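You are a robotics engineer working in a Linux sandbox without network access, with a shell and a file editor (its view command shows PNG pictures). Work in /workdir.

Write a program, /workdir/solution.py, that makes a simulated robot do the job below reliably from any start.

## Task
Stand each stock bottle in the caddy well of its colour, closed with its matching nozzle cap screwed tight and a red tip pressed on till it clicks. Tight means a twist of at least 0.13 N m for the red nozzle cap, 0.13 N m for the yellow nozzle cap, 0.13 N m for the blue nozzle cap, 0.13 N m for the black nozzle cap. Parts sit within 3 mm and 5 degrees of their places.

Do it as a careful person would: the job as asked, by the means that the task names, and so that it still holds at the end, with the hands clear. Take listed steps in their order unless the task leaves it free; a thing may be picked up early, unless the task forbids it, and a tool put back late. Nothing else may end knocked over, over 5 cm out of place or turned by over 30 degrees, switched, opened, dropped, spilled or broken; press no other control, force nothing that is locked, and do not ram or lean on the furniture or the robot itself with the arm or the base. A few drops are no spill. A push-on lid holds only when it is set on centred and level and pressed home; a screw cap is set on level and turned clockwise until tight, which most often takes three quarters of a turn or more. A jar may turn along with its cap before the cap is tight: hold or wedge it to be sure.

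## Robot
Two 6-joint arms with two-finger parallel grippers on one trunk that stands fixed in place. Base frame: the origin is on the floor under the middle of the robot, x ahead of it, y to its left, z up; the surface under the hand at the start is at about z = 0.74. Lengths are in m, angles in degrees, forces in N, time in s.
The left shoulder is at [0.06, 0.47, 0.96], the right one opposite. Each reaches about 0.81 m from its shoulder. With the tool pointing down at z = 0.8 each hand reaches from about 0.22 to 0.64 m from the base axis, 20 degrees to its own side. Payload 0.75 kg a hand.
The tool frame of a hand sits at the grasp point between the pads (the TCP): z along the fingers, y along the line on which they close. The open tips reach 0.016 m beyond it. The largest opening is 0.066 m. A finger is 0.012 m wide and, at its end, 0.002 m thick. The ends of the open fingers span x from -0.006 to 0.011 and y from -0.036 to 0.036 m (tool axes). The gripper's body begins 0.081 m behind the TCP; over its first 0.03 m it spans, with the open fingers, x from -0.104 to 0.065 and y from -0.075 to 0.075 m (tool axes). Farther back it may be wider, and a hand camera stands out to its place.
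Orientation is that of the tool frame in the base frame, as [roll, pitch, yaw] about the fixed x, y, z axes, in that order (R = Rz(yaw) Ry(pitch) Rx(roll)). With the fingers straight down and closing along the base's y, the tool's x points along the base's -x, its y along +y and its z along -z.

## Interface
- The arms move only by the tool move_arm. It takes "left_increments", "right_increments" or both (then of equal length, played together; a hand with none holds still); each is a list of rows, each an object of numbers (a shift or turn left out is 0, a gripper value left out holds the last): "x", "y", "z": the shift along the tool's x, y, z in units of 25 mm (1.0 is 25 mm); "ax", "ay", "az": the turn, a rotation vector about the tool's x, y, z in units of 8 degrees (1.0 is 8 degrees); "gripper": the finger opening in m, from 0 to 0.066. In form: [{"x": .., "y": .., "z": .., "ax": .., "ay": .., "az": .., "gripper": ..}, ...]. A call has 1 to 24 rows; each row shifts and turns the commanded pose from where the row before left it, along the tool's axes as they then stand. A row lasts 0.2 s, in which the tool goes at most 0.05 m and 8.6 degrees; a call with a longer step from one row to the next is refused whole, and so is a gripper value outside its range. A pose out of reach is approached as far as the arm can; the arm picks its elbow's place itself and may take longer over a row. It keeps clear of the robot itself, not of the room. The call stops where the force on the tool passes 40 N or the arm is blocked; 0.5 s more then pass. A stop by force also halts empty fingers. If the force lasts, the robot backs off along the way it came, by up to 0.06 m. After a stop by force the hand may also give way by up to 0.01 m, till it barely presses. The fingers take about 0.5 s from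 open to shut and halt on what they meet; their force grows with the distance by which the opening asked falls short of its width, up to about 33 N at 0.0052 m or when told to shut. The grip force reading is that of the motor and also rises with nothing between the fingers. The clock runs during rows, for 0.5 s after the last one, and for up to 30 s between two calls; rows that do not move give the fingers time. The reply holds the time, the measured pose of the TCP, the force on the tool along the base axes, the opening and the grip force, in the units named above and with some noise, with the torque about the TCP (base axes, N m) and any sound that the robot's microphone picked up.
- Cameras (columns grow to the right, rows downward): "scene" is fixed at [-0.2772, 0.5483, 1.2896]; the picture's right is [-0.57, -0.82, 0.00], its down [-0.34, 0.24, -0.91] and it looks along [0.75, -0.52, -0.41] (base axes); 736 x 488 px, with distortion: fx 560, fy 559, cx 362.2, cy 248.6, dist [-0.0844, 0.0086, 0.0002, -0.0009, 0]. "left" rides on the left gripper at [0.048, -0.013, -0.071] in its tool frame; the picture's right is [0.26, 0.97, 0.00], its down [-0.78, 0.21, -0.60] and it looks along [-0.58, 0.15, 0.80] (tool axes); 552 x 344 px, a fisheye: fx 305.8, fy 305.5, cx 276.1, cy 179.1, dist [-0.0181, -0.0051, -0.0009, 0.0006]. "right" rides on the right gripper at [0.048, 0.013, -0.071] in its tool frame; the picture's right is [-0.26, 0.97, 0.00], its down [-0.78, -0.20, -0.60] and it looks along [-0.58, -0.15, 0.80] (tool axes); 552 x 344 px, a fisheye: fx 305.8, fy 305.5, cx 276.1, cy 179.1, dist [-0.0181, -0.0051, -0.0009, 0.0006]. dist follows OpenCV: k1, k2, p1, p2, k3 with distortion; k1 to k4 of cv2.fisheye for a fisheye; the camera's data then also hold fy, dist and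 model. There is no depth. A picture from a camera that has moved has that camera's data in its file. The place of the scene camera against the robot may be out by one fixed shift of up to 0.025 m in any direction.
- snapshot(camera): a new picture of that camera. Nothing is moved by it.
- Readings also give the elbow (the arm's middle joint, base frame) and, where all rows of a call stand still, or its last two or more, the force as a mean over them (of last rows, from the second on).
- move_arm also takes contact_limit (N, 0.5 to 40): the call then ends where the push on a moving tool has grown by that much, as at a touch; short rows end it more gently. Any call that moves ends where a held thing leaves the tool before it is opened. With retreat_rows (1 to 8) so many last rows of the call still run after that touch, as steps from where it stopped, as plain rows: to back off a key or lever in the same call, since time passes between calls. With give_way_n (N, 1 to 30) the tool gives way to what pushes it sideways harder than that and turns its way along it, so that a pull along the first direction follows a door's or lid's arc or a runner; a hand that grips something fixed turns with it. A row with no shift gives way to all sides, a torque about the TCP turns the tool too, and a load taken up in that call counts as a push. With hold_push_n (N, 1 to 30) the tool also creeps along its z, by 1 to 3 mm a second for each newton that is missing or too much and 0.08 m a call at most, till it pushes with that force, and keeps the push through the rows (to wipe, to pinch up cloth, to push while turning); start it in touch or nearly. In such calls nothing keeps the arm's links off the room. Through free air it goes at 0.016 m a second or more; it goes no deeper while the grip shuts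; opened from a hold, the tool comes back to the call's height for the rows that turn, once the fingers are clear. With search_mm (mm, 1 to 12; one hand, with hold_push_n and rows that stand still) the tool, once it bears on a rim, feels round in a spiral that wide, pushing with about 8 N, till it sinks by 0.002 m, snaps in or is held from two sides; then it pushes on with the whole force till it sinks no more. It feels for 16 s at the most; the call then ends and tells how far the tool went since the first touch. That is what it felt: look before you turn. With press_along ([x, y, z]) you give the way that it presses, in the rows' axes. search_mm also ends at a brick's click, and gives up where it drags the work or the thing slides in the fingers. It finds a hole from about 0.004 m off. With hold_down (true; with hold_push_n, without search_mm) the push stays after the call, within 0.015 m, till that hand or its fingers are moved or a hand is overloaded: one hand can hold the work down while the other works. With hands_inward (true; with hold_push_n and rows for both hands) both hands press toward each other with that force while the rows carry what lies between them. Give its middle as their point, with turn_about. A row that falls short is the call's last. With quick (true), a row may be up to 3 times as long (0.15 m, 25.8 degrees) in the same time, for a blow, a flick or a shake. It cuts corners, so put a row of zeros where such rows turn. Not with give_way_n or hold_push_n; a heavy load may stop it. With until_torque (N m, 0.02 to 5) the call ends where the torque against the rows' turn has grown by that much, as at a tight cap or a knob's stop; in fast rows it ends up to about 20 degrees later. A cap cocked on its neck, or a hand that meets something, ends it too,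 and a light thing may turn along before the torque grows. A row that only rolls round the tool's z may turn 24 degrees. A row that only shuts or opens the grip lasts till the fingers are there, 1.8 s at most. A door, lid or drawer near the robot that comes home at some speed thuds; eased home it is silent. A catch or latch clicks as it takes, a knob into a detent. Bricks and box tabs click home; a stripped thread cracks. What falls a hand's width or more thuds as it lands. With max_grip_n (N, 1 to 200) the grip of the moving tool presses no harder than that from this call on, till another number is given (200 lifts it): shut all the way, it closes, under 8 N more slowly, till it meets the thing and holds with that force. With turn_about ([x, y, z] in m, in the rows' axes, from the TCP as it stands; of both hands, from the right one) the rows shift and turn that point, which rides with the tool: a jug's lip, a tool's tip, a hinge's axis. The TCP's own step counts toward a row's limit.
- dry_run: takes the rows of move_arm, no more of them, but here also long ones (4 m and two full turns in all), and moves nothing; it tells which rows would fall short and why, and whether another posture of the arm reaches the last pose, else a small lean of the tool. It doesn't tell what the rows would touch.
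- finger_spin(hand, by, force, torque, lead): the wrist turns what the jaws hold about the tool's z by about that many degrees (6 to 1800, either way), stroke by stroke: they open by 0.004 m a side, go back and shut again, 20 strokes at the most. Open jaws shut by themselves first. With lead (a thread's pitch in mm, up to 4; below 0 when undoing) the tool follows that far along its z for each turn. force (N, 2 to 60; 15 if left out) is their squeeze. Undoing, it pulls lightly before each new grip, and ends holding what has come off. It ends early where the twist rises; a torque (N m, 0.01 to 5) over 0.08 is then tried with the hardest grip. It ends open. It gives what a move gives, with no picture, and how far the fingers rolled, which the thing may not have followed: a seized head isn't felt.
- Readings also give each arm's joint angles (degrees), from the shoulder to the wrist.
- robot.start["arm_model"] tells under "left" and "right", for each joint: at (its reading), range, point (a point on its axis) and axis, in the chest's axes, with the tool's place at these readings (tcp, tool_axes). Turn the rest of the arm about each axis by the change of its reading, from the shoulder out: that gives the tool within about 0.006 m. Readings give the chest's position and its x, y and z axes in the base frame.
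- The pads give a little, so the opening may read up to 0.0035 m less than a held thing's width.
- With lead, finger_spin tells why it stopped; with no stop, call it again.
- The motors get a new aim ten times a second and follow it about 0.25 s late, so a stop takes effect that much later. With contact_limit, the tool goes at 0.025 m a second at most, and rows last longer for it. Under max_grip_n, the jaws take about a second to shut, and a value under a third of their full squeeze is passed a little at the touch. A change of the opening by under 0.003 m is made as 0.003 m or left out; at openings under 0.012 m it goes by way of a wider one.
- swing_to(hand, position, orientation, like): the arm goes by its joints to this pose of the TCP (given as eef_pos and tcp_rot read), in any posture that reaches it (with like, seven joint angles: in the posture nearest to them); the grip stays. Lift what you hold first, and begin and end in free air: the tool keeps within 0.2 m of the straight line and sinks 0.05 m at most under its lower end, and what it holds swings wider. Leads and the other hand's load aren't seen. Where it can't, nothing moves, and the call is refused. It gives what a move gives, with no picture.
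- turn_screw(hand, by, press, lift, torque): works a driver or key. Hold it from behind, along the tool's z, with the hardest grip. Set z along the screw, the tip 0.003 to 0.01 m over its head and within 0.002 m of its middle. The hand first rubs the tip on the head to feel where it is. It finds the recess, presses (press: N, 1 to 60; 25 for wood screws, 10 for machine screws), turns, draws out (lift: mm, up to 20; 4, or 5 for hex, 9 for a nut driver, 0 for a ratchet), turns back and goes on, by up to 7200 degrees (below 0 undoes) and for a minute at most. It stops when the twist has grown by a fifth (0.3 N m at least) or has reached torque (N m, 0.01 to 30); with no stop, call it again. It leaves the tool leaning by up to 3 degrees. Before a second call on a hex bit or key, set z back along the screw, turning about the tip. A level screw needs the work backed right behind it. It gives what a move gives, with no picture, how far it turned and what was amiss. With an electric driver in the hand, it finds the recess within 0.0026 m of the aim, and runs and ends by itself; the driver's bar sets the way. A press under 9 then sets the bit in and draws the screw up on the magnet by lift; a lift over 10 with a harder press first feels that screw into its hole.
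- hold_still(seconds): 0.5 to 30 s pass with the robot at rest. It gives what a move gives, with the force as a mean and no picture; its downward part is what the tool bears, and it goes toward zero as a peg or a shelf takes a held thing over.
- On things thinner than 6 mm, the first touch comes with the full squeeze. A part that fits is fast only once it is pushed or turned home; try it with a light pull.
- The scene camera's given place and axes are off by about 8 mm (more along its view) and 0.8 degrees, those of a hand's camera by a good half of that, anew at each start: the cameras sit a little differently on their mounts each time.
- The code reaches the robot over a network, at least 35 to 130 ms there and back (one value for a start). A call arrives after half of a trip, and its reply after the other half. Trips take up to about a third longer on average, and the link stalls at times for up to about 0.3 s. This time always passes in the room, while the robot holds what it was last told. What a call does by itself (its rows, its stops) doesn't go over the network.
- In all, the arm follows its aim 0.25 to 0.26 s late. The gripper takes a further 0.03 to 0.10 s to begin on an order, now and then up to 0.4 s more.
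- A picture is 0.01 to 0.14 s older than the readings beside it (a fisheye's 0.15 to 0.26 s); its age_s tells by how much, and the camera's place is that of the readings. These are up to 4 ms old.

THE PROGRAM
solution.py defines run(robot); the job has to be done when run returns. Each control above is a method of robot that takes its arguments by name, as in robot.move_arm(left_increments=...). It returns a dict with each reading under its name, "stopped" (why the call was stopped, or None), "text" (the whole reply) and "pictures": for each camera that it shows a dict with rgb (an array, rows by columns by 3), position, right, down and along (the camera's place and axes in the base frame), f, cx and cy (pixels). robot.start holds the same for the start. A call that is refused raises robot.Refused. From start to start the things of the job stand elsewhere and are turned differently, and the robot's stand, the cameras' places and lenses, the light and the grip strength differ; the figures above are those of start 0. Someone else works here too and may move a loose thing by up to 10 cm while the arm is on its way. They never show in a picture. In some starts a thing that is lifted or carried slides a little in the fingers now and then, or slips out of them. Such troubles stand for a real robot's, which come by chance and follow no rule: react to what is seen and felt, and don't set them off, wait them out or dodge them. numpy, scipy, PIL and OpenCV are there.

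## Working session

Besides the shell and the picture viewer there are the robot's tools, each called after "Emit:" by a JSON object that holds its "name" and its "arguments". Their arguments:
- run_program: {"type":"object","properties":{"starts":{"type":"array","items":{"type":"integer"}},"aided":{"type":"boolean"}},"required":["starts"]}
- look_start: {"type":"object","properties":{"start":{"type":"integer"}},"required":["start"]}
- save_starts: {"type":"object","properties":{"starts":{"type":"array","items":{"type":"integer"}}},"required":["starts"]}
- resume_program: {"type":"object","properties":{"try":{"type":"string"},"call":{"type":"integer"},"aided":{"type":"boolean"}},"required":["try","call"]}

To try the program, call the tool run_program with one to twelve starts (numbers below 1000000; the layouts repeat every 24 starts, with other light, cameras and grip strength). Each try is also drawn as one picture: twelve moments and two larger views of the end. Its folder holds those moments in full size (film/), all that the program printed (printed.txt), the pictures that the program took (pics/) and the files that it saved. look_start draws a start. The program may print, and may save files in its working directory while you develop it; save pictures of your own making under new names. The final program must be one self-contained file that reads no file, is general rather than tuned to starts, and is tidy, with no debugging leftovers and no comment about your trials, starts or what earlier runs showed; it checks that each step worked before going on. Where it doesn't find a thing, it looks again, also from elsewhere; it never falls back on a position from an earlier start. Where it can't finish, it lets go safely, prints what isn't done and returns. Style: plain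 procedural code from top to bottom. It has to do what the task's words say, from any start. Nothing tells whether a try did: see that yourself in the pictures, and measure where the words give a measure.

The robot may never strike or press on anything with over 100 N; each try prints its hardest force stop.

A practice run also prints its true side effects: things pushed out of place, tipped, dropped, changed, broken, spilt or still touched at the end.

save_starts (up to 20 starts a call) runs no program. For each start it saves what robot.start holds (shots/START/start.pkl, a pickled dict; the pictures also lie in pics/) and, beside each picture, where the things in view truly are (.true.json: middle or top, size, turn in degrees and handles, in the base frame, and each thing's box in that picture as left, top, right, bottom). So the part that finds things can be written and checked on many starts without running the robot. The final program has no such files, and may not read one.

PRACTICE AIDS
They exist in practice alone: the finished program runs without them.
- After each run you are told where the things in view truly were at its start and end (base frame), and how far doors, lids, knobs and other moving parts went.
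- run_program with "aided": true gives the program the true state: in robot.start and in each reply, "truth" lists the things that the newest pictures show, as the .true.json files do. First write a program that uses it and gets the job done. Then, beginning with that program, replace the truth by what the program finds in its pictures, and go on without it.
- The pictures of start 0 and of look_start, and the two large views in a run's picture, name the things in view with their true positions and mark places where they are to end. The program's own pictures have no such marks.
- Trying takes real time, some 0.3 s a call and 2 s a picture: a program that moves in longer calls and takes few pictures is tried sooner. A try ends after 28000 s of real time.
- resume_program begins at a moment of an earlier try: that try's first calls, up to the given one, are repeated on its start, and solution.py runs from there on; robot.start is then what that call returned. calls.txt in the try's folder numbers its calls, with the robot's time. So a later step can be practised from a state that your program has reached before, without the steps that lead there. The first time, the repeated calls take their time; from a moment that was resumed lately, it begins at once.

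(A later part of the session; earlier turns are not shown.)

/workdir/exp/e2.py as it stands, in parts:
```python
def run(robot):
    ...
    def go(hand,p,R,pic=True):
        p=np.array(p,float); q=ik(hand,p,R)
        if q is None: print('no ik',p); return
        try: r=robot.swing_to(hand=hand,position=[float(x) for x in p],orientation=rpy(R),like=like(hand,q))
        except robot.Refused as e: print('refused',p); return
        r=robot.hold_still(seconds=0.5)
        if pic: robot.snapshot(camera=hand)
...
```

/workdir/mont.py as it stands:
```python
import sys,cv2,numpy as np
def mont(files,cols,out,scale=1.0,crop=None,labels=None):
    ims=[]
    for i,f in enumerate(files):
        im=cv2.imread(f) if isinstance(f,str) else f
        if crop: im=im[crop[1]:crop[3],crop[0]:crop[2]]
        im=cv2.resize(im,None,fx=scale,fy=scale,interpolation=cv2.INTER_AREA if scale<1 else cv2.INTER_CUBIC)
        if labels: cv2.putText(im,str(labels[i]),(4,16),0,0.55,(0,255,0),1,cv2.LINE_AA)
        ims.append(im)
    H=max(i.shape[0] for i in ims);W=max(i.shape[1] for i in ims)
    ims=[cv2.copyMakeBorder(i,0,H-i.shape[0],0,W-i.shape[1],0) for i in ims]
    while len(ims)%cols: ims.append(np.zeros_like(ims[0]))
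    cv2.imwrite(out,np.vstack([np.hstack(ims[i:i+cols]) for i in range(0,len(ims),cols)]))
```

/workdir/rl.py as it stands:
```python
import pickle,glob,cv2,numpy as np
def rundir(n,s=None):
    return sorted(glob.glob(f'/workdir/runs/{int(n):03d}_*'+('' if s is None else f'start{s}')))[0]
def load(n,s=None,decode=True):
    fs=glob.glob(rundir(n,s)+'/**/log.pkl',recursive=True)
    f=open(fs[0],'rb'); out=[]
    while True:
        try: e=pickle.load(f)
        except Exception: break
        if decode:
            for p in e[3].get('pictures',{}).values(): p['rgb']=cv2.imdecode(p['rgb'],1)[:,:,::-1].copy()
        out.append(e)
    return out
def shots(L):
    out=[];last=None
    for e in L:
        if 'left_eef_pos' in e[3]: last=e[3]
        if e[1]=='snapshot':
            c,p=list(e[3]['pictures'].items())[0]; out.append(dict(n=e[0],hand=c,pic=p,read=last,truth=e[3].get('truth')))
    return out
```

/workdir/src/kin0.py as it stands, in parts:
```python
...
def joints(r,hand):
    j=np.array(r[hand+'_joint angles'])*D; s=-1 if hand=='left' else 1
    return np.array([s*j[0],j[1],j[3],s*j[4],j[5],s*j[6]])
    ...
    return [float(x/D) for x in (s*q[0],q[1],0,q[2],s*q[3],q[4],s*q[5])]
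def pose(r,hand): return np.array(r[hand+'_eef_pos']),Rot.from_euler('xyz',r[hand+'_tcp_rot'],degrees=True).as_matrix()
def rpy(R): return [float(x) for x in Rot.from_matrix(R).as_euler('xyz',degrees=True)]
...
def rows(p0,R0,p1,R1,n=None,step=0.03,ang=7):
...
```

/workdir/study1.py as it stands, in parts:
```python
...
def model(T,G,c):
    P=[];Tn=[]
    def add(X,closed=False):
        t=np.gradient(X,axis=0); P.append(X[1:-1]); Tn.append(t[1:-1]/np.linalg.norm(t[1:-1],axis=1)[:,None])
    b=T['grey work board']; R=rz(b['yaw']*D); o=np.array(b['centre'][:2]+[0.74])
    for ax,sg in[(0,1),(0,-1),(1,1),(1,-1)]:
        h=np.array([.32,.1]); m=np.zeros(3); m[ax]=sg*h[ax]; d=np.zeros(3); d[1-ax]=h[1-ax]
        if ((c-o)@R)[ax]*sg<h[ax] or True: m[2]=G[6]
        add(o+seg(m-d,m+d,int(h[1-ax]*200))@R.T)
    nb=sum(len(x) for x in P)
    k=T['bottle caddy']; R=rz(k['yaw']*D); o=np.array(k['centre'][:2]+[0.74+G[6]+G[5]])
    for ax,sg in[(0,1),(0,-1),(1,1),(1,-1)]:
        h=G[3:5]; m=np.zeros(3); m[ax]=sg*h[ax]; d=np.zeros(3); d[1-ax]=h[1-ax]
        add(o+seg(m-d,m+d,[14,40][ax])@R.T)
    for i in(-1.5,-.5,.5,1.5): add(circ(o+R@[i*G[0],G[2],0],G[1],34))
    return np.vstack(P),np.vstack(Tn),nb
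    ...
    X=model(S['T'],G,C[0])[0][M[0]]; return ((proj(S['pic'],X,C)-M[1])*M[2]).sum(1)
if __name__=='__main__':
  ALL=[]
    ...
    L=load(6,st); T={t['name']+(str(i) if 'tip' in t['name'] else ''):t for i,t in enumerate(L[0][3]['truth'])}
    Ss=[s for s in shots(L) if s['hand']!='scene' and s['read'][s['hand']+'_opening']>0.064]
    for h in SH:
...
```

View /workdir/v/a.png

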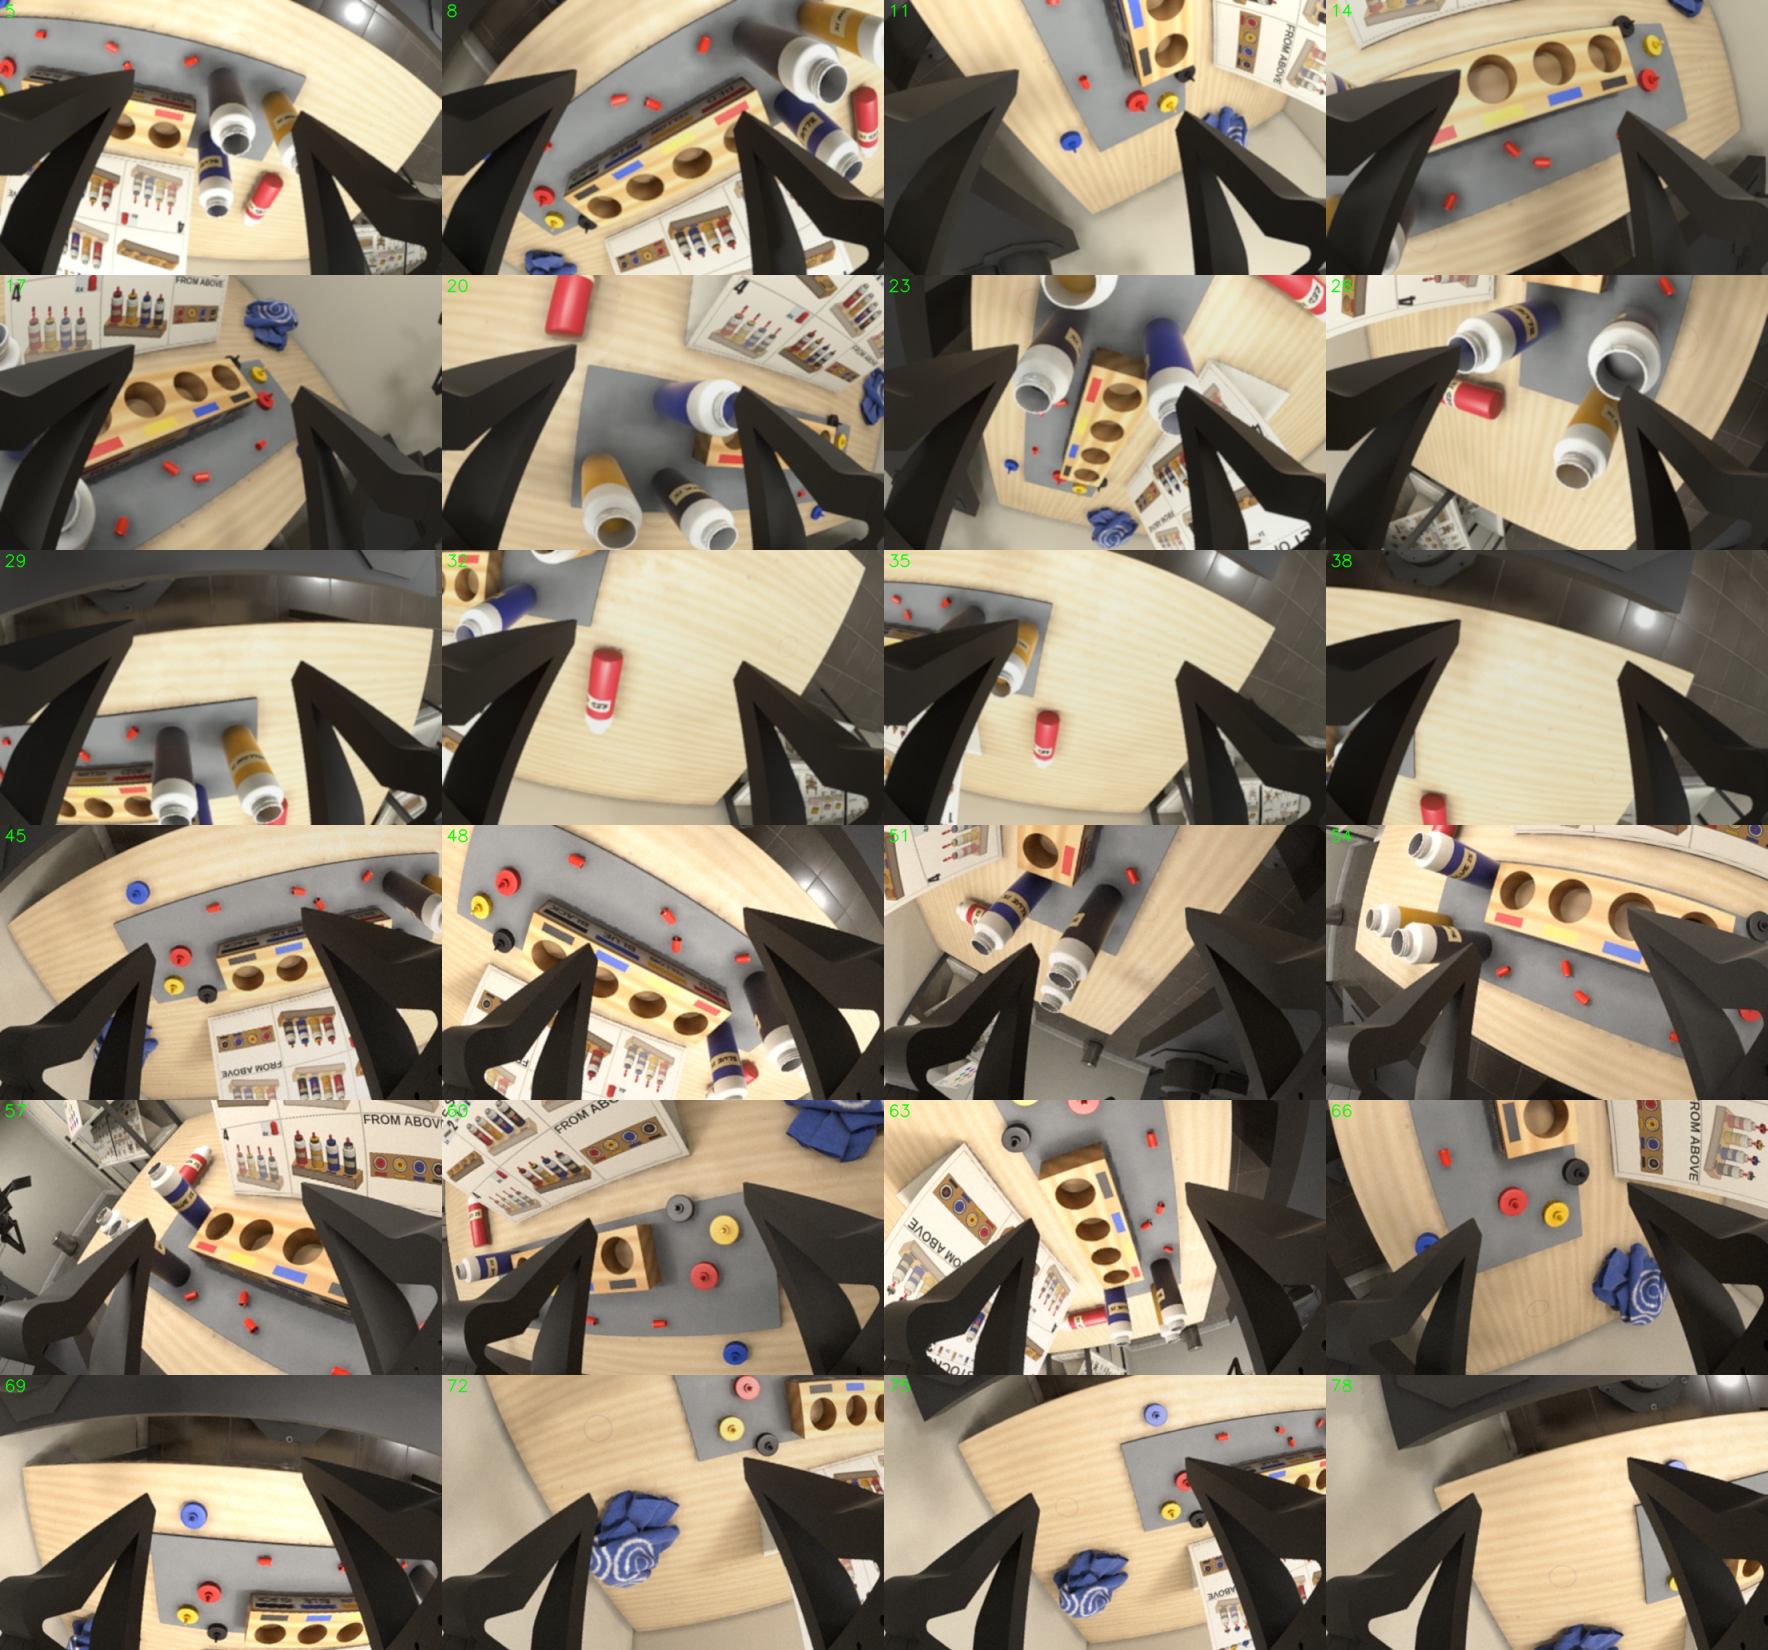

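```bash
cd /workdir
cat > src/a_base.py <<'E'
import itertools

import cv2
import numpy as np
from scipy import ndimage
from scipy.spatial.transform import Rotation

DEG = np.pi / 180
EX, EY, EZ = np.eye(3)
HANDS = ("left", "right")
COLOURS = ("red", "yellow", "blue", "black")

# The arms: shoulder, upper arm, forearm, wrist to TCP.
SHOULDER = {"left": np.array([0.06, 0.47, 0.96]), "right": np.array([0.06, -0.47, 0.96])}
UPPER_ARM = np.array([0.05955, 0.0, 0.3])
FOREARM = 0.3
HAND_LENGTH = 0.1997
JOINT_LOW = np.array([-120, -100, 22, -170, -101, -170]) * DEG
JOINT_HIGH = np.array([120, 67, 160, 170, 122, 170]) * DEG
OPEN = 0.066

TABLE_Z = 0.74
BOARD_HALF = np.array([0.32, 0.1])
BOARD_Z = 0.749
CADDY_HALF = np.array([0.152, 0.044])
CADDY_HEIGHT = 0.048
WELL_RADIUS = 0.0265
WELLS = np.array([[k * 0.075, 0.008, 0.0] for k in (-1.5, -0.5, 0.5, 1.5)])


# ---------------------------------------------------------------- geometry

def unit(v):
    v = np.asarray(v, float)
    return v / (np.linalg.norm(v, axis=-1, keepdims=True) + 1e-12)


def norm(v):
    return np.linalg.norm(v, axis=-1)


def wrap(a):
    return (a + np.pi) % (2 * np.pi) - np.pi


def turn(vector):
    return Rotation.from_rotvec(vector).as_matrix()


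def turn_vector(R):
    return Rotation.from_matrix(R).as_rotvec()


def about(axis, angle):
    """Rotation matrices about axis 0, 1 or 2, for one angle or an array of them."""
    angle = np.asarray(angle, float)
    i, j = (axis + 1) % 3, (axis + 2) % 3
    R = np.zeros(angle.shape + (3, 3))
    R[..., axis, axis] = 1
    R[..., i, i] = R[..., j, j] = np.cos(angle)
    R[..., j, i] = np.sin(angle)
    R[..., i, j] = -R[..., j, i]
    return R


def turn_onto(a, b):
    """The least rotation that takes direction a to direction b."""
    axis = np.cross(a, b)
    if norm(axis) < 1e-9:
        axis = np.cross(a, EX if abs(a[0]) < 0.9 else EY) * 1e-9
    return turn(unit(axis * 1e6) * np.arctan2(norm(axis), np.dot(a, b)))


def angle_between(a, b):
    return np.arccos(np.clip(np.sum(unit(a) * unit(b), -1), -1, 1))


def tool_axes(heading, lean, spin):
    """Tool pointing down, then leant towards the heading and spun about itself (degrees)."""
    return about(2, np.multiply(heading, DEG)) @ about(1, np.pi - np.multiply(lean, DEG)) @ about(2, np.multiply(spin, DEG))


# ---------------------------------------------------------------- kinematics

def chain(hand, q):
    """Elbow, wrist, TCP, tool axes and the six joint axes for joint angles q (any leading shape)."""
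    q = np.asarray(q, float)
    waist = about(2, q[..., 0])
    upper = waist @ about(1, q[..., 1])
    fore = upper @ about(1, q[..., 2])
    rolled = fore @ about(2, q[..., 3])
    R = rolled @ about(1, q[..., 4]) @ about(2, q[..., 5])
    elbow = SHOULDER[hand] + upper @ UPPER_ARM
    wrist = elbow + fore[..., 2] * FOREARM
    axes = np.stack([waist[..., 2], waist[..., 1], waist[..., 1], fore[..., 2], rolled[..., 1], R[..., 2]], -2)
    return elbow, wrist, wrist + R[..., 2] * HAND_LENGTH, R, axes


def forward(hand, q):
    return chain(hand, q)[2:4]


def inverse(hand, p, R, near=None):
    """Joint angles for a tool pose, NaN out of reach; the wrist posture nearest to near, else the plain one."""
    w = p - R[..., 2] * HAND_LENGTH - SHOULDER[hand]
    length, offset = norm(UPPER_ARM), np.arctan2(UPPER_ARM[0], UPPER_ARM[2])
    c = (norm(w) ** 2 - length ** 2 - FOREARM ** 2) / (2 * length * FOREARM)
    bend = np.arccos(np.where(np.abs(c) < 1, c, np.nan))
    rise = np.arctan2(norm(w[..., :2]), w[..., 2]) - np.arctan2(FOREARM * np.sin(bend), length + FOREARM * np.cos(bend))
    waist = np.arctan2(w[..., 1], w[..., 0])
    M = np.swapaxes(about(2, waist) @ about(1, rise + bend), -1, -2) @ R
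    roll = np.arctan2(M[..., 1, 2], M[..., 0, 2])
    pitch = np.arccos(np.clip(M[..., 2, 2], -1, 1))
    total = np.arctan2(M[..., 1, 0] - M[..., 0, 1], M[..., 0, 0] + M[..., 1, 1])
    a = np.stack([waist, rise - offset, bend + offset, roll, pitch, wrap(total - roll)], -1)
    b = np.stack([waist, rise - offset, bend + offset, wrap(roll + np.pi), -pitch, wrap(total - roll + np.pi)], -1)
    if near is None:
        first = np.abs(a[..., 3]) <= np.pi / 2
    else:
        first = np.abs(a - near).sum(-1) <= np.abs(b - near).sum(-1)
    return np.where(first[..., None], a, b)


def joint_signs(hand):
    return np.array([-1, 1, 1, -1, 1, -1] if hand == "left" else [1] * 6)


def read_pose(reply, hand):
    return np.array(reply[hand + "_eef_pos"], float), Rotation.from_euler("xyz", reply[hand + "_tcp_rot"], degrees=True).as_matrix()


def read_joints(reply, hand):
    """The joint angles that belong to the pose as read, which has more digits than the angles have."""
    coarse = np.array(reply[hand + "_joint angles"])[[0, 1, 3, 4, 5, 6]] * joint_signs(hand) * DEG
    p, R = read_pose(reply, hand)
    q = coarse.copy()
    for _ in range(2):
        at, axes = forward(hand, q)
        J = joint_twists(hand, q, at) * np.array([5, 5, 5, 1, 1, 1])[:, None]
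        miss = np.r_[(p - at) * 5, turn_vector(R @ axes.T)]
        q += np.linalg.solve(J.T @ J + 0.02 * np.eye(6), J.T @ miss + 0.02 * (coarse - q))
    return q


def joint_twists(hand, q, origin):
    """How the point origin moves and turns with each joint: a 6 by 6 matrix, a column a joint."""
    elbow, wrist, _, _, axes = chain(hand, q)
    points = np.array([SHOULDER[hand], SHOULDER[hand], elbow, wrist, wrist, wrist])
    return np.hstack([np.cross(axes, origin - points), axes]).T


def gravity_torques(hand, q):
    """The torque of the arm's own weight about each joint."""
    elbow, wrist, tcp, R, axes = chain(hand, q)
    base = SHOULDER[hand]
    masses = [(1, 0.79, base + 0.68 * (elbow - base)), (2, 0.32, elbow + 0.35 * (wrist - elbow)),
              (3, 0.53, elbow + 0.87 * (wrist - elbow)), (5, 0.6, tcp + R @ [-0.008, 0, -0.11])]
    points = [base, base, elbow, wrist, wrist, wrist]
    return np.array([sum(axes[j] @ np.cross(at - points[j], -9.81 * kg * EZ) for last, kg, at in masses if j <= last)
                     for j in range(6)])
E
cat > cal1.py <<'E'
exec(open('/workdir/src/a_base.py').read())
import rl,pickle,sys
from mont import mont
O=np.array([0.45,0,0.78])
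NP=24
def true_q(h,q,th):
    g=gravity_torques(h,q)
    return q+th[:6]+th[12:18]*g+th[18:24]*np.tanh(g/0.05)
def place_camera(s,th):
    p,R=forward(s['hand'],true_q(s['hand'],s['q'],th))
    c=p+R@(s['mc']+th[6:9]); A=R@turn(th[9:12])@s['mR']
    n=s['nu']; W=turn(n[3:]); s['tool']=(p,R)
    s['at']=c+n[:3]; s['axes']=W@A
def project(s,X):
    Y=(X-s['at'])@s['axes']; L=s['lens']; k=L['dist']
    r=np.hypot(Y[...,0],Y[...,1])+1e-12; t=np.arctan2(r,Y[...,2]); t2=t*t
    m=t*(1+t2*(k[0]+t2*(k[1]+t2*(k[2]+t2*k[3]))))/r
    return np.stack([L['cx']+L['f']*m*Y[...,0],L['cy']+L['fy']*m*Y[...,1]],-1)
def sample(img,U):
    U=np.asarray(U,np.float32); sh=U.shape[:-1]; V=U.reshape(-1,U.shape[-2],2)
    out=cv2.remap(img,V,None,cv2.INTER_LINEAR,borderMode=cv2.BORDER_CONSTANT)
    return out.reshape(sh+img.shape[2:])
def line(a,b,step):
    n=max(2,int(norm(np.subtract(b,a))/step)); f=(np.arange(n)+.5)[:,None]/n
    return a+f*np.subtract(b,a),np.tile(unit(np.subtract(b,a)),(n,1))
def ring(c,r,n):
    a=np.arange(n)*2*np.pi/n; d=np.stack([np.cos(a),np.sin(a),0*a],1); return c+r*d,np.cross(EZ,d)
def rectangle(c,h,step):
    P=[c+np.array([i*h[0],j*h[1],0]) for i,j in((1,-1),(1,1),(-1,1),(-1,-1),(1,-1))]
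    return [line(P[i],P[i+1],step) for i in range(4)]
def edge_rows(s,X,T,reach,pol=0):
    U=project(s,X); G=np.stack([project(s,X+e*1e-4)-U for e in np.eye(3)],-1)*1e4
    t=unit(np.einsum('nij,nj->ni',G,T)); N=t[:,::-1]*[-1,1]
    steps=np.arange(-reach-1,reach+1.01,0.5)
    Q=U[:,None]+N[:,None]*steps[None,:,None]
    pr=sum(sample(s['img'],Q+k*t[:,None]) for k in(-1.5,0,1.5))/3
    d=pr[:,2:]-pr[:,:-2]; g=norm(d); steps=steps[1:-1]
    g=g*(np.reshape(pol,(-1,1))*d.sum(2)>=0)
    ok=sample(s['clear'],Q)[:,1:-1]>0.99
    w=g*np.exp(-0.5*(steps/(reach*0.8))**2)*ok; w[:,0]=w[:,-1]=0
    w[:,1:-1]*=(g[:,1:-1]>=g[:,2:])&(g[:,1:-1]>=g[:,:-2])
    i=np.clip(w.argmax(1),1,len(steps)-2); r=np.arange(len(i)); a,b,c=g[r,i-1],g[r,i],g[r,i+1]
    miss=steps[i]+0.5*np.clip(0.5*(a-c)/(a-2*b+c-1e-9),-1,1)
    wt=np.clip((b-3)/8,0,1)*(w.max(1)>0)*ok[:,len(steps)//2]
    A=np.einsum('ni,nij->nj',N,G)
    return np.hstack([A,np.cross(X-O,A)]),miss,wt,U,N
def behind_box(s,X,c,R,h):
    a=(s['at']-c)@R; d=(X-s['at'])@R+1e-12
    t1=(-h-a)/d;t2=(h-a)/d; lo=np.minimum(t1,t2).max(1); hi=np.maximum(t1,t2).min(1)
    return (lo<hi)&(lo<1)
def caddy_edges(s,W):
    p,R=W['caddy']; parts=[ring(w,WELL_RADIUS,28) for w in WELLS]; n=sum(len(a) for a,b in parts)
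    parts+=rectangle(np.zeros(3),CADDY_HALF,0.01)
    X=np.vstack([a for a,b in parts]);T=np.vstack([b for a,b in parts]); pol=np.where(np.arange(len(X))<n,1,0)
    return p+X@R.T,T@R.T,pol
def board_edges(s,W):
    p,R=W['board']; parts=[]
    for X,T in rectangle(np.zeros(3),BOARD_HALF,0.01):
        out=np.cross(T[0],EZ); X=p+X@R.T; T=T@R.T
        if (s['at']-X[0])@(R@out)<0.0: parts.append((X,T))
    if not parts: return np.zeros((0,3)),np.zeros((0,3)),0
    X=np.vstack([a for a,b in parts]);T=np.vstack([b for a,b in parts]); c,Rc=W['caddy']
    k=~behind_box(s,X,c-Rc[:,2]*0.024,Rc,np.array([.156,.048,.028]))
    return X[k],T[k],np.ones(k.sum())
def cam_twists(s,th):
    h=s['hand']; J=np.zeros((6,NP)); q=true_q(h,s['q'],th); Jq=joint_twists(h,q,O); R=s['tool'][1]; g=gravity_torques(h,s['q'])
    J[:,:6]=Jq; J[:3,6:9]=R; J[3:,9:12]=R; J[:3,9:12]=np.cross(R.T,O-s['at']).T; J[:,12:18]=Jq*g; J[:,18:24]=Jq*np.tanh(g/0.05)
    return J
def moved(P,x): return turn(x[3:])@(P[0]-O)+O+x[:3],turn(x[3:])@P[1]
def step(S,W,reach,SD,NU):
    n=2*NP+12+6*len(S); rows=[]
    for k,s in enumerate(S):
        hi=HANDS.index(s['hand']); Jc=cam_twists(s,W[s['hand']]); Jn=np.eye(6); Jn[:3,3:]=np.cross(np.eye(3),O-s['at']).T
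        s['dbg']=[]
        for oi,f in enumerate((board_edges,caddy_edges)):
            X,T,pol=f(s,W)
            if len(X)==0: continue
            J,m,w,U,N=edge_rows(s,X,T,reach,pol); s['dbg'].append((U,m,w))
            idx=np.r_[hi*NP+np.arange(NP),2*NP+oi*6+np.arange(6),2*NP+12+6*k+np.arange(6)]
            rows.append((idx,np.hstack([-J@Jc,J,-J@Jn]),m,w))
    cur=np.concatenate([W['left'],W['right'],np.zeros(12)]+[s['nu'] for s in S])
    sd=np.concatenate([SD,SD,[.05,.05,1e-5,1e-5,1e-5,.1],[.05,.05,.01,.05,.05,.1]]+[NU]*len(S))
    x=np.zeros(n)
    for it in range(6):
        H=np.diag(1/sd**2); b=-cur/sd**2
        for idx,J,m,w in rows:
            e=m-J@x[idx]; sc=max(0.4,reach*0.5*0.6**it); ww=w/(1+(e/sc)**2)**2/sc**2*0.3
            H[np.ix_(idx,idx)]+=J.T@(J*ww[:,None]); b[idx]+=J.T@(m*ww)
        x=np.linalg.solve(H,b)
    W['left']=W['left']+x[:NP]; W['right']=W['right']+x[NP:2*NP]
    W['board']=moved(W['board'],x[2*NP:2*NP+6]); W['caddy']=moved(W['caddy'],x[2*NP+6:2*NP+12])
    for k,s in enumerate(S): s['nu']=s['nu']+x[2*NP+12+6*k:][:6]; place_camera(s,W[s['hand']])
    W['sd']=np.sqrt(np.diag(np.linalg.inv(H)))
def ortho(s,z,xs,ys):
    X=np.stack(np.meshgrid(xs,ys,indexing='ij')+(np.full((len(xs),len(ys)),z),),-1)
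    U=project(s,X); return sample(s['img'],U),sample(s['clear'],U)>0.99
XS=np.arange(0.2,0.8,0.002);YS=np.arange(-0.5,0.5,0.002)
def find_wells(s):
    im,ok=ortho(s,BOARD_Z+CADDY_HEIGHT,XS,YS); L=cv2.GaussianBlur(np.log(im.sum(2)+30),(0,0),1); warm=(im[...,0]-im[...,2])/(im[...,0]+im[...,2]+10)
    ok=ok&(warm>0.08); sc=np.zeros_like(L)
    for a in np.arange(16)*np.pi/8:
        d=np.array([np.cos(a),np.sin(a)])/0.002
        sh=lambda A,r:np.roll(A,tuple(-np.round(d*r).astype(int)),(0,1))
        sc+=np.clip((sh(L,0.032)-sh(L,0.021))/0.3,-1,1)*sh(ok,0.032)*sh(ok,0.021)/16
    sc=cv2.GaussianBlur(sc,(0,0),2); i,j=np.where((sc==cv2.dilate(sc,np.ones((21,21))))&(sc>0.66))
    return np.stack([XS[i],YS[j],np.full(len(i),BOARD_Z+CADDY_HEIGHT)],1)
def load(run,st):
    L=rl.load(run,st); S=[]
    for e in rl.shots(L):
        h=e['hand']
        if h=='scene': continue
        P=e['pic']; p,R=read_pose(e['read'],h); A=np.array([P['right'],P['down'],P['along']]).T
        S.append(dict(n=e['n'],hand=h,q=read_joints(e['read'],h),lens=P,rgb=P['rgb'],img=cv2.GaussianBlur(P['rgb'].astype(np.float32),(0,0),0.7),opening=e['read'][h+'_opening'],mc=(P['position']-p)@R,mR=R.T@A,nu=np.zeros(6),truth=e['truth']))
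    for h in HANDS:
        Sh=[s for s in S if s['hand']==h]; mc=np.mean([s['mc'] for s in Sh],0); mR=Rotation.from_matrix([s['mR'] for s in Sh]).mean().as_matrix()
        m=np.percentile([s['rgb'].max(2) for s in Sh if s['opening']>0.06],75,axis=0).astype(np.uint8); m=cv2.dilate((cv2.medianBlur(m,5)<100).astype(np.uint8),np.ones((7,7)))
        for s in Sh: s['mc']=mc; s['mR']=mR; s['clear']=(1-m).astype(np.float32); place_camera(s,np.zeros(NP))
    return L,S
def calibrate(st,extra=0,run=7):
    L,Sall=load(run,st); S=[s for s in Sall if s['opening']>0.06]; T={t['name']:t for t in L[0][3]['truth']}
    k=T['bottle caddy'];b=T['grey work board']
    W=dict(left=np.zeros(NP),right=np.zeros(NP),caddy=(np.array(k['centre'])+[0,0,.024],about(2,k['yaw']*DEG)@about(0,k['tilt']*DEG)),board=(np.array(b['centre'][:2]+[BOARD_Z]),about(2,b['yaw']*DEG)))
    SD=np.r_[[2*DEG]*6,[.005]*3,[.4*DEG]*3,np.array([1e-4,.3,.3,1,1,1])*DEG*(extra+1e-4),np.array([1e-4,1e-4,1e-4,.3,.3,.3])*DEG*(extra+1e-4)]; NU=np.r_[[.0005]*3,[.1*DEG]*3]
    D=[(s,X) for s in S for X in find_wells(s)]; D=[(s,project(s,X)) for s,X in D]
    for it in range(6):
        H=np.zeros((2*NP,2*NP))+np.diag(1/np.r_[SD,SD]**2); bb=-np.r_[W['left'],W['right']]/np.r_[SD,SD]**2; E=[]
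        for s,u in D:
            X=W['caddy'][0]+WELLS@W['caddy'][1].T; U=project(s,X); i=norm(U-u).argmin(); G=np.stack([project(s,X[i]+e*1e-4)-U[i] for e in np.eye(3)],-1)*1e4
            J=-np.hstack([G,np.cross(X[i]-O,G)])@cam_twists(s,W[s['hand']]); m=u-U[i]; sc=max(2,20*0.5**it); w=1/(1+(m@m)/sc**2)**2/sc**2; idx=HANDS.index(s['hand'])*NP+np.arange(NP)
            H[np.ix_(idx,idx)]+=J.T@J*w; bb[idx]+=J.T@m*w; E.append(norm(m))
        x=np.linalg.solve(H,bb); W['left']+=x[:NP]; W['right']+=x[NP:]
        for s in S: place_camera(s,W[s['hand']])
    for reach in(8,6,4,3,2,2): step(S,W,reach,SD,NU)
    return L,Sall,S,W,T,E
if __name__=='__main__':
  np.set_printoptions(linewidth=200,suppress=True)
  for st in range(48,60):
    L,Sall,S,W,T,E=calibrate(st,int(sys.argv[1]))
    for h in HANDS:
        nu=np.array([s['nu'] for s in S if s['hand']==h]); th=W[h]
        print(st,h[0],np.round(th[:6]/DEG,1),np.round(th[6:9]*1000,1),np.round(th[9:12]/DEG,1),np.round(th[13:18]/DEG,2) if int(sys.argv[1]) else '',np.round(th[21:24]/DEG,2) if int(sys.argv[1]) else '','nu %.2f %.2f'%(nu[:,:3].std()*1000,nu[:,3:].std()/DEG))
    print('   wells',len(E),np.round(np.median(E),1),np.sum(np.array(E)>5),'caddy',np.round((W['caddy'][0]-W['caddy'][1][:,2]*.024-T['bottle caddy']['centre'])*1000,1),np.round(W['caddy'][1][:2,2]/DEG,1),'board',np.round((W['board'][0]-T['grey work board']['centre'])[:2]*1000,1),flush=True)
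    for s in Sall: place_camera(s,W[s['hand']])
    pickle.dump((W,[{k:v for k,v in s.items() if k not in('img','clear','dbg')} for s in Sall],L[0][3]['truth']),open(f'/tmp/cal{st}.pkl','wb'))
E
time python3 cal1.py 0
```

```text
48 l [-0.3 -0.1 -0.2  1.4  0.3 -0.5] [-1.8 -0.8  4.9] [ 0.2 -0.6 -0. ]   nu 0.11 0.03
48 r [-0.4 -0.3  0.2  1.9 -0.9 -4.9] [-1.5 -5.6  4.6] [ 0.6 -0.4 -0.2]   nu 0.09 0.02
   wells 57 1.7 20 caddy [0.7 2.5 1. ] [0. 0.] board [0.5 2.2]
49 l [-0.1  0.6 -1.   0.2  0.4  0.3] [ 3.3 -2.3 -3.5] [-0. -0.  0.]   nu 0.12 0.03
49 r [ 0.7  0.4 -0.5 -2.4 -0.4  2.7] [3.3 0.7 3.3] [-0.3  0.   0.1]   nu 0.10 0.03
   wells 40 1.0 7 caddy [ 2.6 -1.7  1. ] [0.2 0.1] board [ 1.9 -2. ]
50 l [ 1.5 -0.3  0.2 -3.5  0.2 -0.7] [0.6 0.1 3.6] [-0.3 -0.5 -0. ]   nu 0.12 0.03
50 r [-0.3 -0.2 -0.3  1.6 -0.1 -1.3] [-4.3  3.   4. ] [ 0.6 -0.1 -0.1]   nu 0.10 0.03
   wells 23 1.4 4 caddy [1.7 1.4 1.6] [-0.  -0.1] board [1.6 0.8]
51 l [-1.7 -0.2  0.3  2.4 -2.   0.9] [  3.7  -0.5 -11. ] [-0.1 -0.2  0. ]   nu 0.22 0.06
51 r [-0.1  0.3 -0.3 -1.1  1.7 -0.9] [ 0.8  0.8 -2.8] [-0.3 -0.1 -0. ]   nu 0.13 0.03
   wells 38 0.9 12 caddy [-1.9 -4.5  1. ] [ 0.5 -0. ] board [-2.1 -4.4]
52 l [-0.4  1.2 -0.7  0.2  1.6 -0.9] [1.2 3.  0.9] [ 0.8 -0.4 -0.1]   nu 0.09 0.04
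52 r [-0.4 -0.1 -0.1  0.8  1.   1.9] [ 3.1 -1.3 -1.1] [-0.2 -0.6  0.1]   nu 0.13 0.02
   wells 45 2.2 22 caddy [-1.8 -0.4  1.1] [-0. -0.] board [-1.7 -0.5]
53 l [ 0.1 -0.  -0.3 -2.  -2.   0.3] [-4.3  1.   2.4] [ 0.2 -0.7  0. ]   nu 0.09 0.02
53 r [-0.8 -0.3  0.3  0.5  0.5  1.5] [-2.  -2.9 -3.7] [ 0.4 -0.5  0.1]   nu 0.11 0.02
   wells 50 1.1 14 caddy [ 2.5 -5.3  1.2] [ 0.1 -0. ] board [ 2.4 -5.1]
54 l [ 0.2 -0.2 -0.1  0.2  0.6  2.1] [-0.2  4.  -1.3] [-0.1  0.1  0.1]   nu 0.09 0.02
54 r [-0.9 -0.4 -0.1  3.1 -0.3  1.5] [1.5 1.1 1. ] [ 0.  -0.7  0.1]   nu 0.11 0.02
   wells 36 1.0 3 caddy [2.4 2.8 2.1] [9.3 0.1] board [2.5 1.7]
55 l [-0.2 -0.4  0.3  0.2 -0.3  3. ] [ 1.8 -4.4 -3. ] [-0.1 -0.1  0.1]   nu 0.08 0.02
55 r [-0.6  0.2 -0.4  1.5  0.9  2.8] [-1.2 -1.3 12.1] [ 0.1 -0.2  0.1]   nu 0.09 0.03
   wells 44 1.2 8 caddy [-0.8  0.3  1. ] [0. 0.] board [-0.9  0.2]
56 l [ 0.7  0.2 -0.6 -2.2 -1.   3.6] [-2.3 -1.5  6.3] [-0.2  0.3  0.2]   nu 0.06 0.03
56 r [-1.7 -0.2  0.1  1.8  1.1  2.3] [ 0.7  3.1 -0.9] [-0.4 -0.   0.1]   nu 0.11 0.03
   wells 40 5.8 27 caddy [ 6.7 -0.9  0.9] [-0. -0.] board [ 6.5 -1.3]
57 l [ 0.7 -0.5  0.3 -2.   0.1  0.3] [ 0.1 -2.4 -4. ] [-0.3 -0.3  0. ]   nu 0.12 0.03
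57 r [-0.4  1.2 -0.6 -0.4  2.4  3.1] [ 3.8 -3.8 -9.5] [-0.2  0.2  0.2]   nu 0.16 0.04
   wells 35 1.3 10 caddy [-1.1 -0.1  1.5] [-0.  -0.2] board [-1.  -0.3]
58 l [-0.3 -0.2  0.3  2.   0.4 -1.1] [-2.3 -2.2 -3.8] [-0.4  0.2 -0. ]   nu 0.07 0.02
58 r [ 0.2  0.9 -0.5 -1.   0.2 -1.3] [-1.4 -1.9  1. ] [-0.1 -0.  -0. ]   nu 0.05 0.01
   wells 49 11.4 29 caddy [-0.3  4.2  0.8] [-0.   0.1] board [-0.6  3.2]
59 l [-1.5  0.1 -0.2  2.9 -1.2 -0.5] [-2.5  0.9 -0.2] [ 0.1 -0.  -0. ]   nu 0.16 0.04
59 r [ 0.9  0.7 -1.1 -3.5  1.7  0.6] [-2.6 -0.7  5.9] [ 0.6 -0.1  0. ]   nu 0.17 0.04
   wells 39 1.0 4 caddy [-0.2 -3.3  0.8] [0.1 0. ] board [-0.6 -3.4]
real	0m20.217s
user	0m25.661s
sys	0m1.536s
```

```bash
cd /workdir; python3 cal1.py 1 | cut -c1-170 | head -18; cat > cal2.py <<'E'
from cal1 import *
np.set_printoptions(linewidth=200,suppress=True)
for st in (48,50,52,53,55,56,58,59):
    L,Sall,S,W,T,E=calibrate(st,0)
    out=[]
    for h in HANDS:
        R=[[],[],[],[],[],[],[]]
        for s in S:
            if s['hand']!=h: continue
            X,Tn,pol=board_edges(s,W)
            if len(X):
                J,m,w,U,N=edge_rows(s,X,Tn,2,pol); R[0]+=list(m[w>.9])
            X,Tn,pol=caddy_edges(s,W); J,m,w,U,N=edge_rows(s,X,Tn,2,pol); R[1]+=list(m[:112][w[:112]>.9]); R[2]+=list(m[112:][w[112:]>.9])
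        out.append([(len(r),round(float(np.median(r)),2)) for r in R[:3]])
    print(st,out,np.round(W['sd'][[0,1,2,3,4,5]]/DEG,2),np.round(W['sd'][6:9]*1000,2),np.round(W['sd'][54:57]*1000,1))
E
python3 cal2.py
```

```text
48 l [-0.3  0.1 -0.1  1.4  0.3 -0.5] [-1.8 -0.8  4.9] [ 0.2 -0.6 -0. ] [-0.02 -0.01  0.06 -0.07  0.01] [0.01 0.04 0.03] nu 0.11 0.03
48 r [-0.4 -0.2  0.   1.9 -0.9 -4.9] [-1.3 -5.6  4. ] [ 0.6 -0.4 -0.2] [-0.01  0.04 -0.13 -0.19  0.01] [-0.03 -0.01  0.02] nu 0.10 0.02
   wells 57 1.8 20 caddy [0.7 2.5 1. ] [0. 0.] board [0.5 2.1]
49 l [-0.   0.8 -1.   0.2  0.4  0.3] [ 3.4 -2.2 -3.9] [-0. -0.  0.] [-0.01 -0.01 -0.35 -0.13  0.01] [ 0.03 -0.    0.02] nu 0.12 0.03
49 r [ 0.7  0.5 -0.5 -2.4 -0.4  2.6] [3.4 0.5 2.9] [-0.3  0.   0.1] [-0.01  0.01 -0.35 -0.09  0.03] [ 0.01 -0.    0.05] nu 0.10 0.03
   wells 40 0.8 7 caddy [ 2.8 -1.7  1. ] [0.2 0.1] board [ 2.2 -2. ]
50 l [ 1.5 -0.7  0.3 -3.5  0.2 -0.7] [0.6 0.1 3.6] [-0.3 -0.5 -0. ] [ 0.05 -0.01 -0.07  0.01  0.04] [-0.04 -0.02  0.07] nu 0.09 0.02
50 r [-0.3  0.1 -0.6  1.6 -0.2 -1.3] [-4.2  2.6  2.4] [ 0.5 -0.  -0.1] [-0.01  0.06 -0.01 -0.45 -0.06] [-0.08 -0.02 -0.1 ] nu 0.08 0.02
   wells 23 1.4 4 caddy [1.9 2.  1.6] [ 0.  -0.1] board [1.8 1.4]
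51 l [-1.7  0.1 -0.2  2.8 -1.7  0.9] [  4.   -1.2 -14.2] [-0.1 -0.2  0. ] [-0.01  0.02  0.23  0.23  0.07] [-0.   -0.34  0.13] nu 0.17 0.04
51 r [-0.2  0.5 -0.6 -1.1  1.7 -0.9] [ 0.8  0.8 -3. ] [-0.3 -0.2 -0. ] [-0.01  0.05 -0.26 -0.08 -0.05] [ 0.03 -0.04 -0.08] nu 0.14 0.03
   wells 38 0.9 11 caddy [-0.8 -4.1  0.9] [0.4 0. ] board [-1.1 -4. ]
52 l [-0.5  1.2 -1.2  0.3  2.4 -1.2] [-0.6  1.6  2.8] [ 0.7 -0.3 -0.1] [-0.01 -0.    0.6   0.04  0.01] [ 0.3  -0.02  0.01] nu 0.10 0.04
52 r [-0.4  0.2 -0.4  0.8  1.   1.9] [ 3.2 -1.4 -1.6] [-0.2 -0.6  0.1] [-0.03  0.06 -0.09 -0.16 -0.  ] [ 0.01  0.01 -0.  ] nu 0.12 0.03
   wells 45 2.0 22 caddy [-2.1 -0.1  1.1] [ 0. -0.] board [-2.  -0.3]
53 l [ 0.  -0.1 -0.2 -2.  -2.   0.3] [-4.3  1.1  2.4] [ 0.2 -0.7  0. ] [ 0.01 -0.02 -0.04  0.02  0.04] [-0.05  0.01  0.08] nu 0.08 0.02
53 r [-0.8 -0.3  0.1  0.5  0.5  1.5] [-2. -3. -4.] [ 0.4 -0.5  0.1] [ 0.    0.07 -0.   -0.06  0.04] [-0.01 -0.01  0.07] nu 0.10 0.02
   wells 50 1.1 14 caddy [ 2.4 -5.3  1.2] [ 0.1 -0. ] board [ 2.4 -5.1]
48 [[(459, 0.02), (620, 0.01), (382, -0.02)], [(450, 0.02), (734, -0.01), (428, -0.04)]] [0.07 0.14 0.19 0.05 0.11 0.4 ] [0.35 0.43 0.52] [0.7 0.7 0.2]
50 [[(486, 0.02), (648, -0.04), (387, -0.03)], [(451, -0.11), (700, -0.59), (371, 0.16)]] [0.07 0.15 0.21 0.05 0.12 0.4 ] [0.34 0.44 0.54] [0.7 0.7 0.2]
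52 [[(214, 0.01), (175, 0.06), (216, -0.07)], [(502, 0.01), (691, -0.07), (417, 0.01)]] [0.08 0.23 0.32 0.07 0.19 0.41] [0.58 0.65 0.81] [0.8 0.8 0.2]
53 [[(465, 0.03), (655, -0.01), (376, -0.03)], [(456, 0.01), (668, -0.25), (387, 0.07)]] [0.07 0.15 0.2  0.05 0.12 0.4 ] [0.34 0.41 0.53] [0.7 0.7 0.2]
55 [[(384, 0.0), (640, -0.09), (346, 0.08)], [(426, 0.0), (636, -0.06), (381, -0.01)]] [0.07 0.17 0.24 0.06 0.14 0.4 ] [0.39 0.47 0.6 ] [0.7 0.7 0.3]
56 [[(362, -0.0), (624, 0.01), (408, 0.0)], [(131, -0.57), (329, 0.11), (236, 0.05)]] [0.09 0.17 0.22 0.06 0.12 0.4 ] [0.39 0.44 0.56] [0.8 0.9 0.3]
58 [[(355, -0.0), (602, -0.0), (331, -0.0)], [(108, -0.06), (123, 0.13), (197, -0.05)]] [0.1  0.19 0.26 0.06 0.15 0.4 ] [0.41 0.47 0.64] [1.  0.9 0.4]
59 [[(340, 0.02), (640, 0.02), (352, 0.01)], [(375, 0.01), (639, -0.09), (346, 0.05)]] [0.07 0.17 0.23 0.06 0.14 0.4 ] [0.39 0.47 0.6 ] [0.8 0.7 0.3]
```

```bash
cd /workdir; cat > cal2.py <<'E'
from cal1 import *
ims=[]
for st,h,ks in ((56,'right',(0,1,3,4)),(58,'right',(0,1,3,4)),(52,'left',(0,1,3,4))):
    L,S=load(7,st); S=[s for s in S if s['hand']==h]; k={t['name']:t for t in L[0][3]['truth']}['bottle caddy']
    for i in ks:
        s=S[i]; im=(s['rgb'][:,:,::-1]*(0.6+0.4*s['clear'][...,None])).astype(np.uint8); im[s['clear']<.5,1]+=40
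        for X in find_wells(s): cv2.circle(im,tuple(np.round(project(s,X)).astype(int)),4,(0,255,0),-1)
        for X in np.array(k['centre'])+[0,0,.024]+WELLS@about(2,k['yaw']*DEG).T: cv2.circle(im,tuple(np.round(project(s,X)).astype(int)),4,(255,0,255),-1)
        ims.append(im)
mont(ims,4,'v/a.png',0.75)
E
python3 cal2.py
```

```text
(no output)
```

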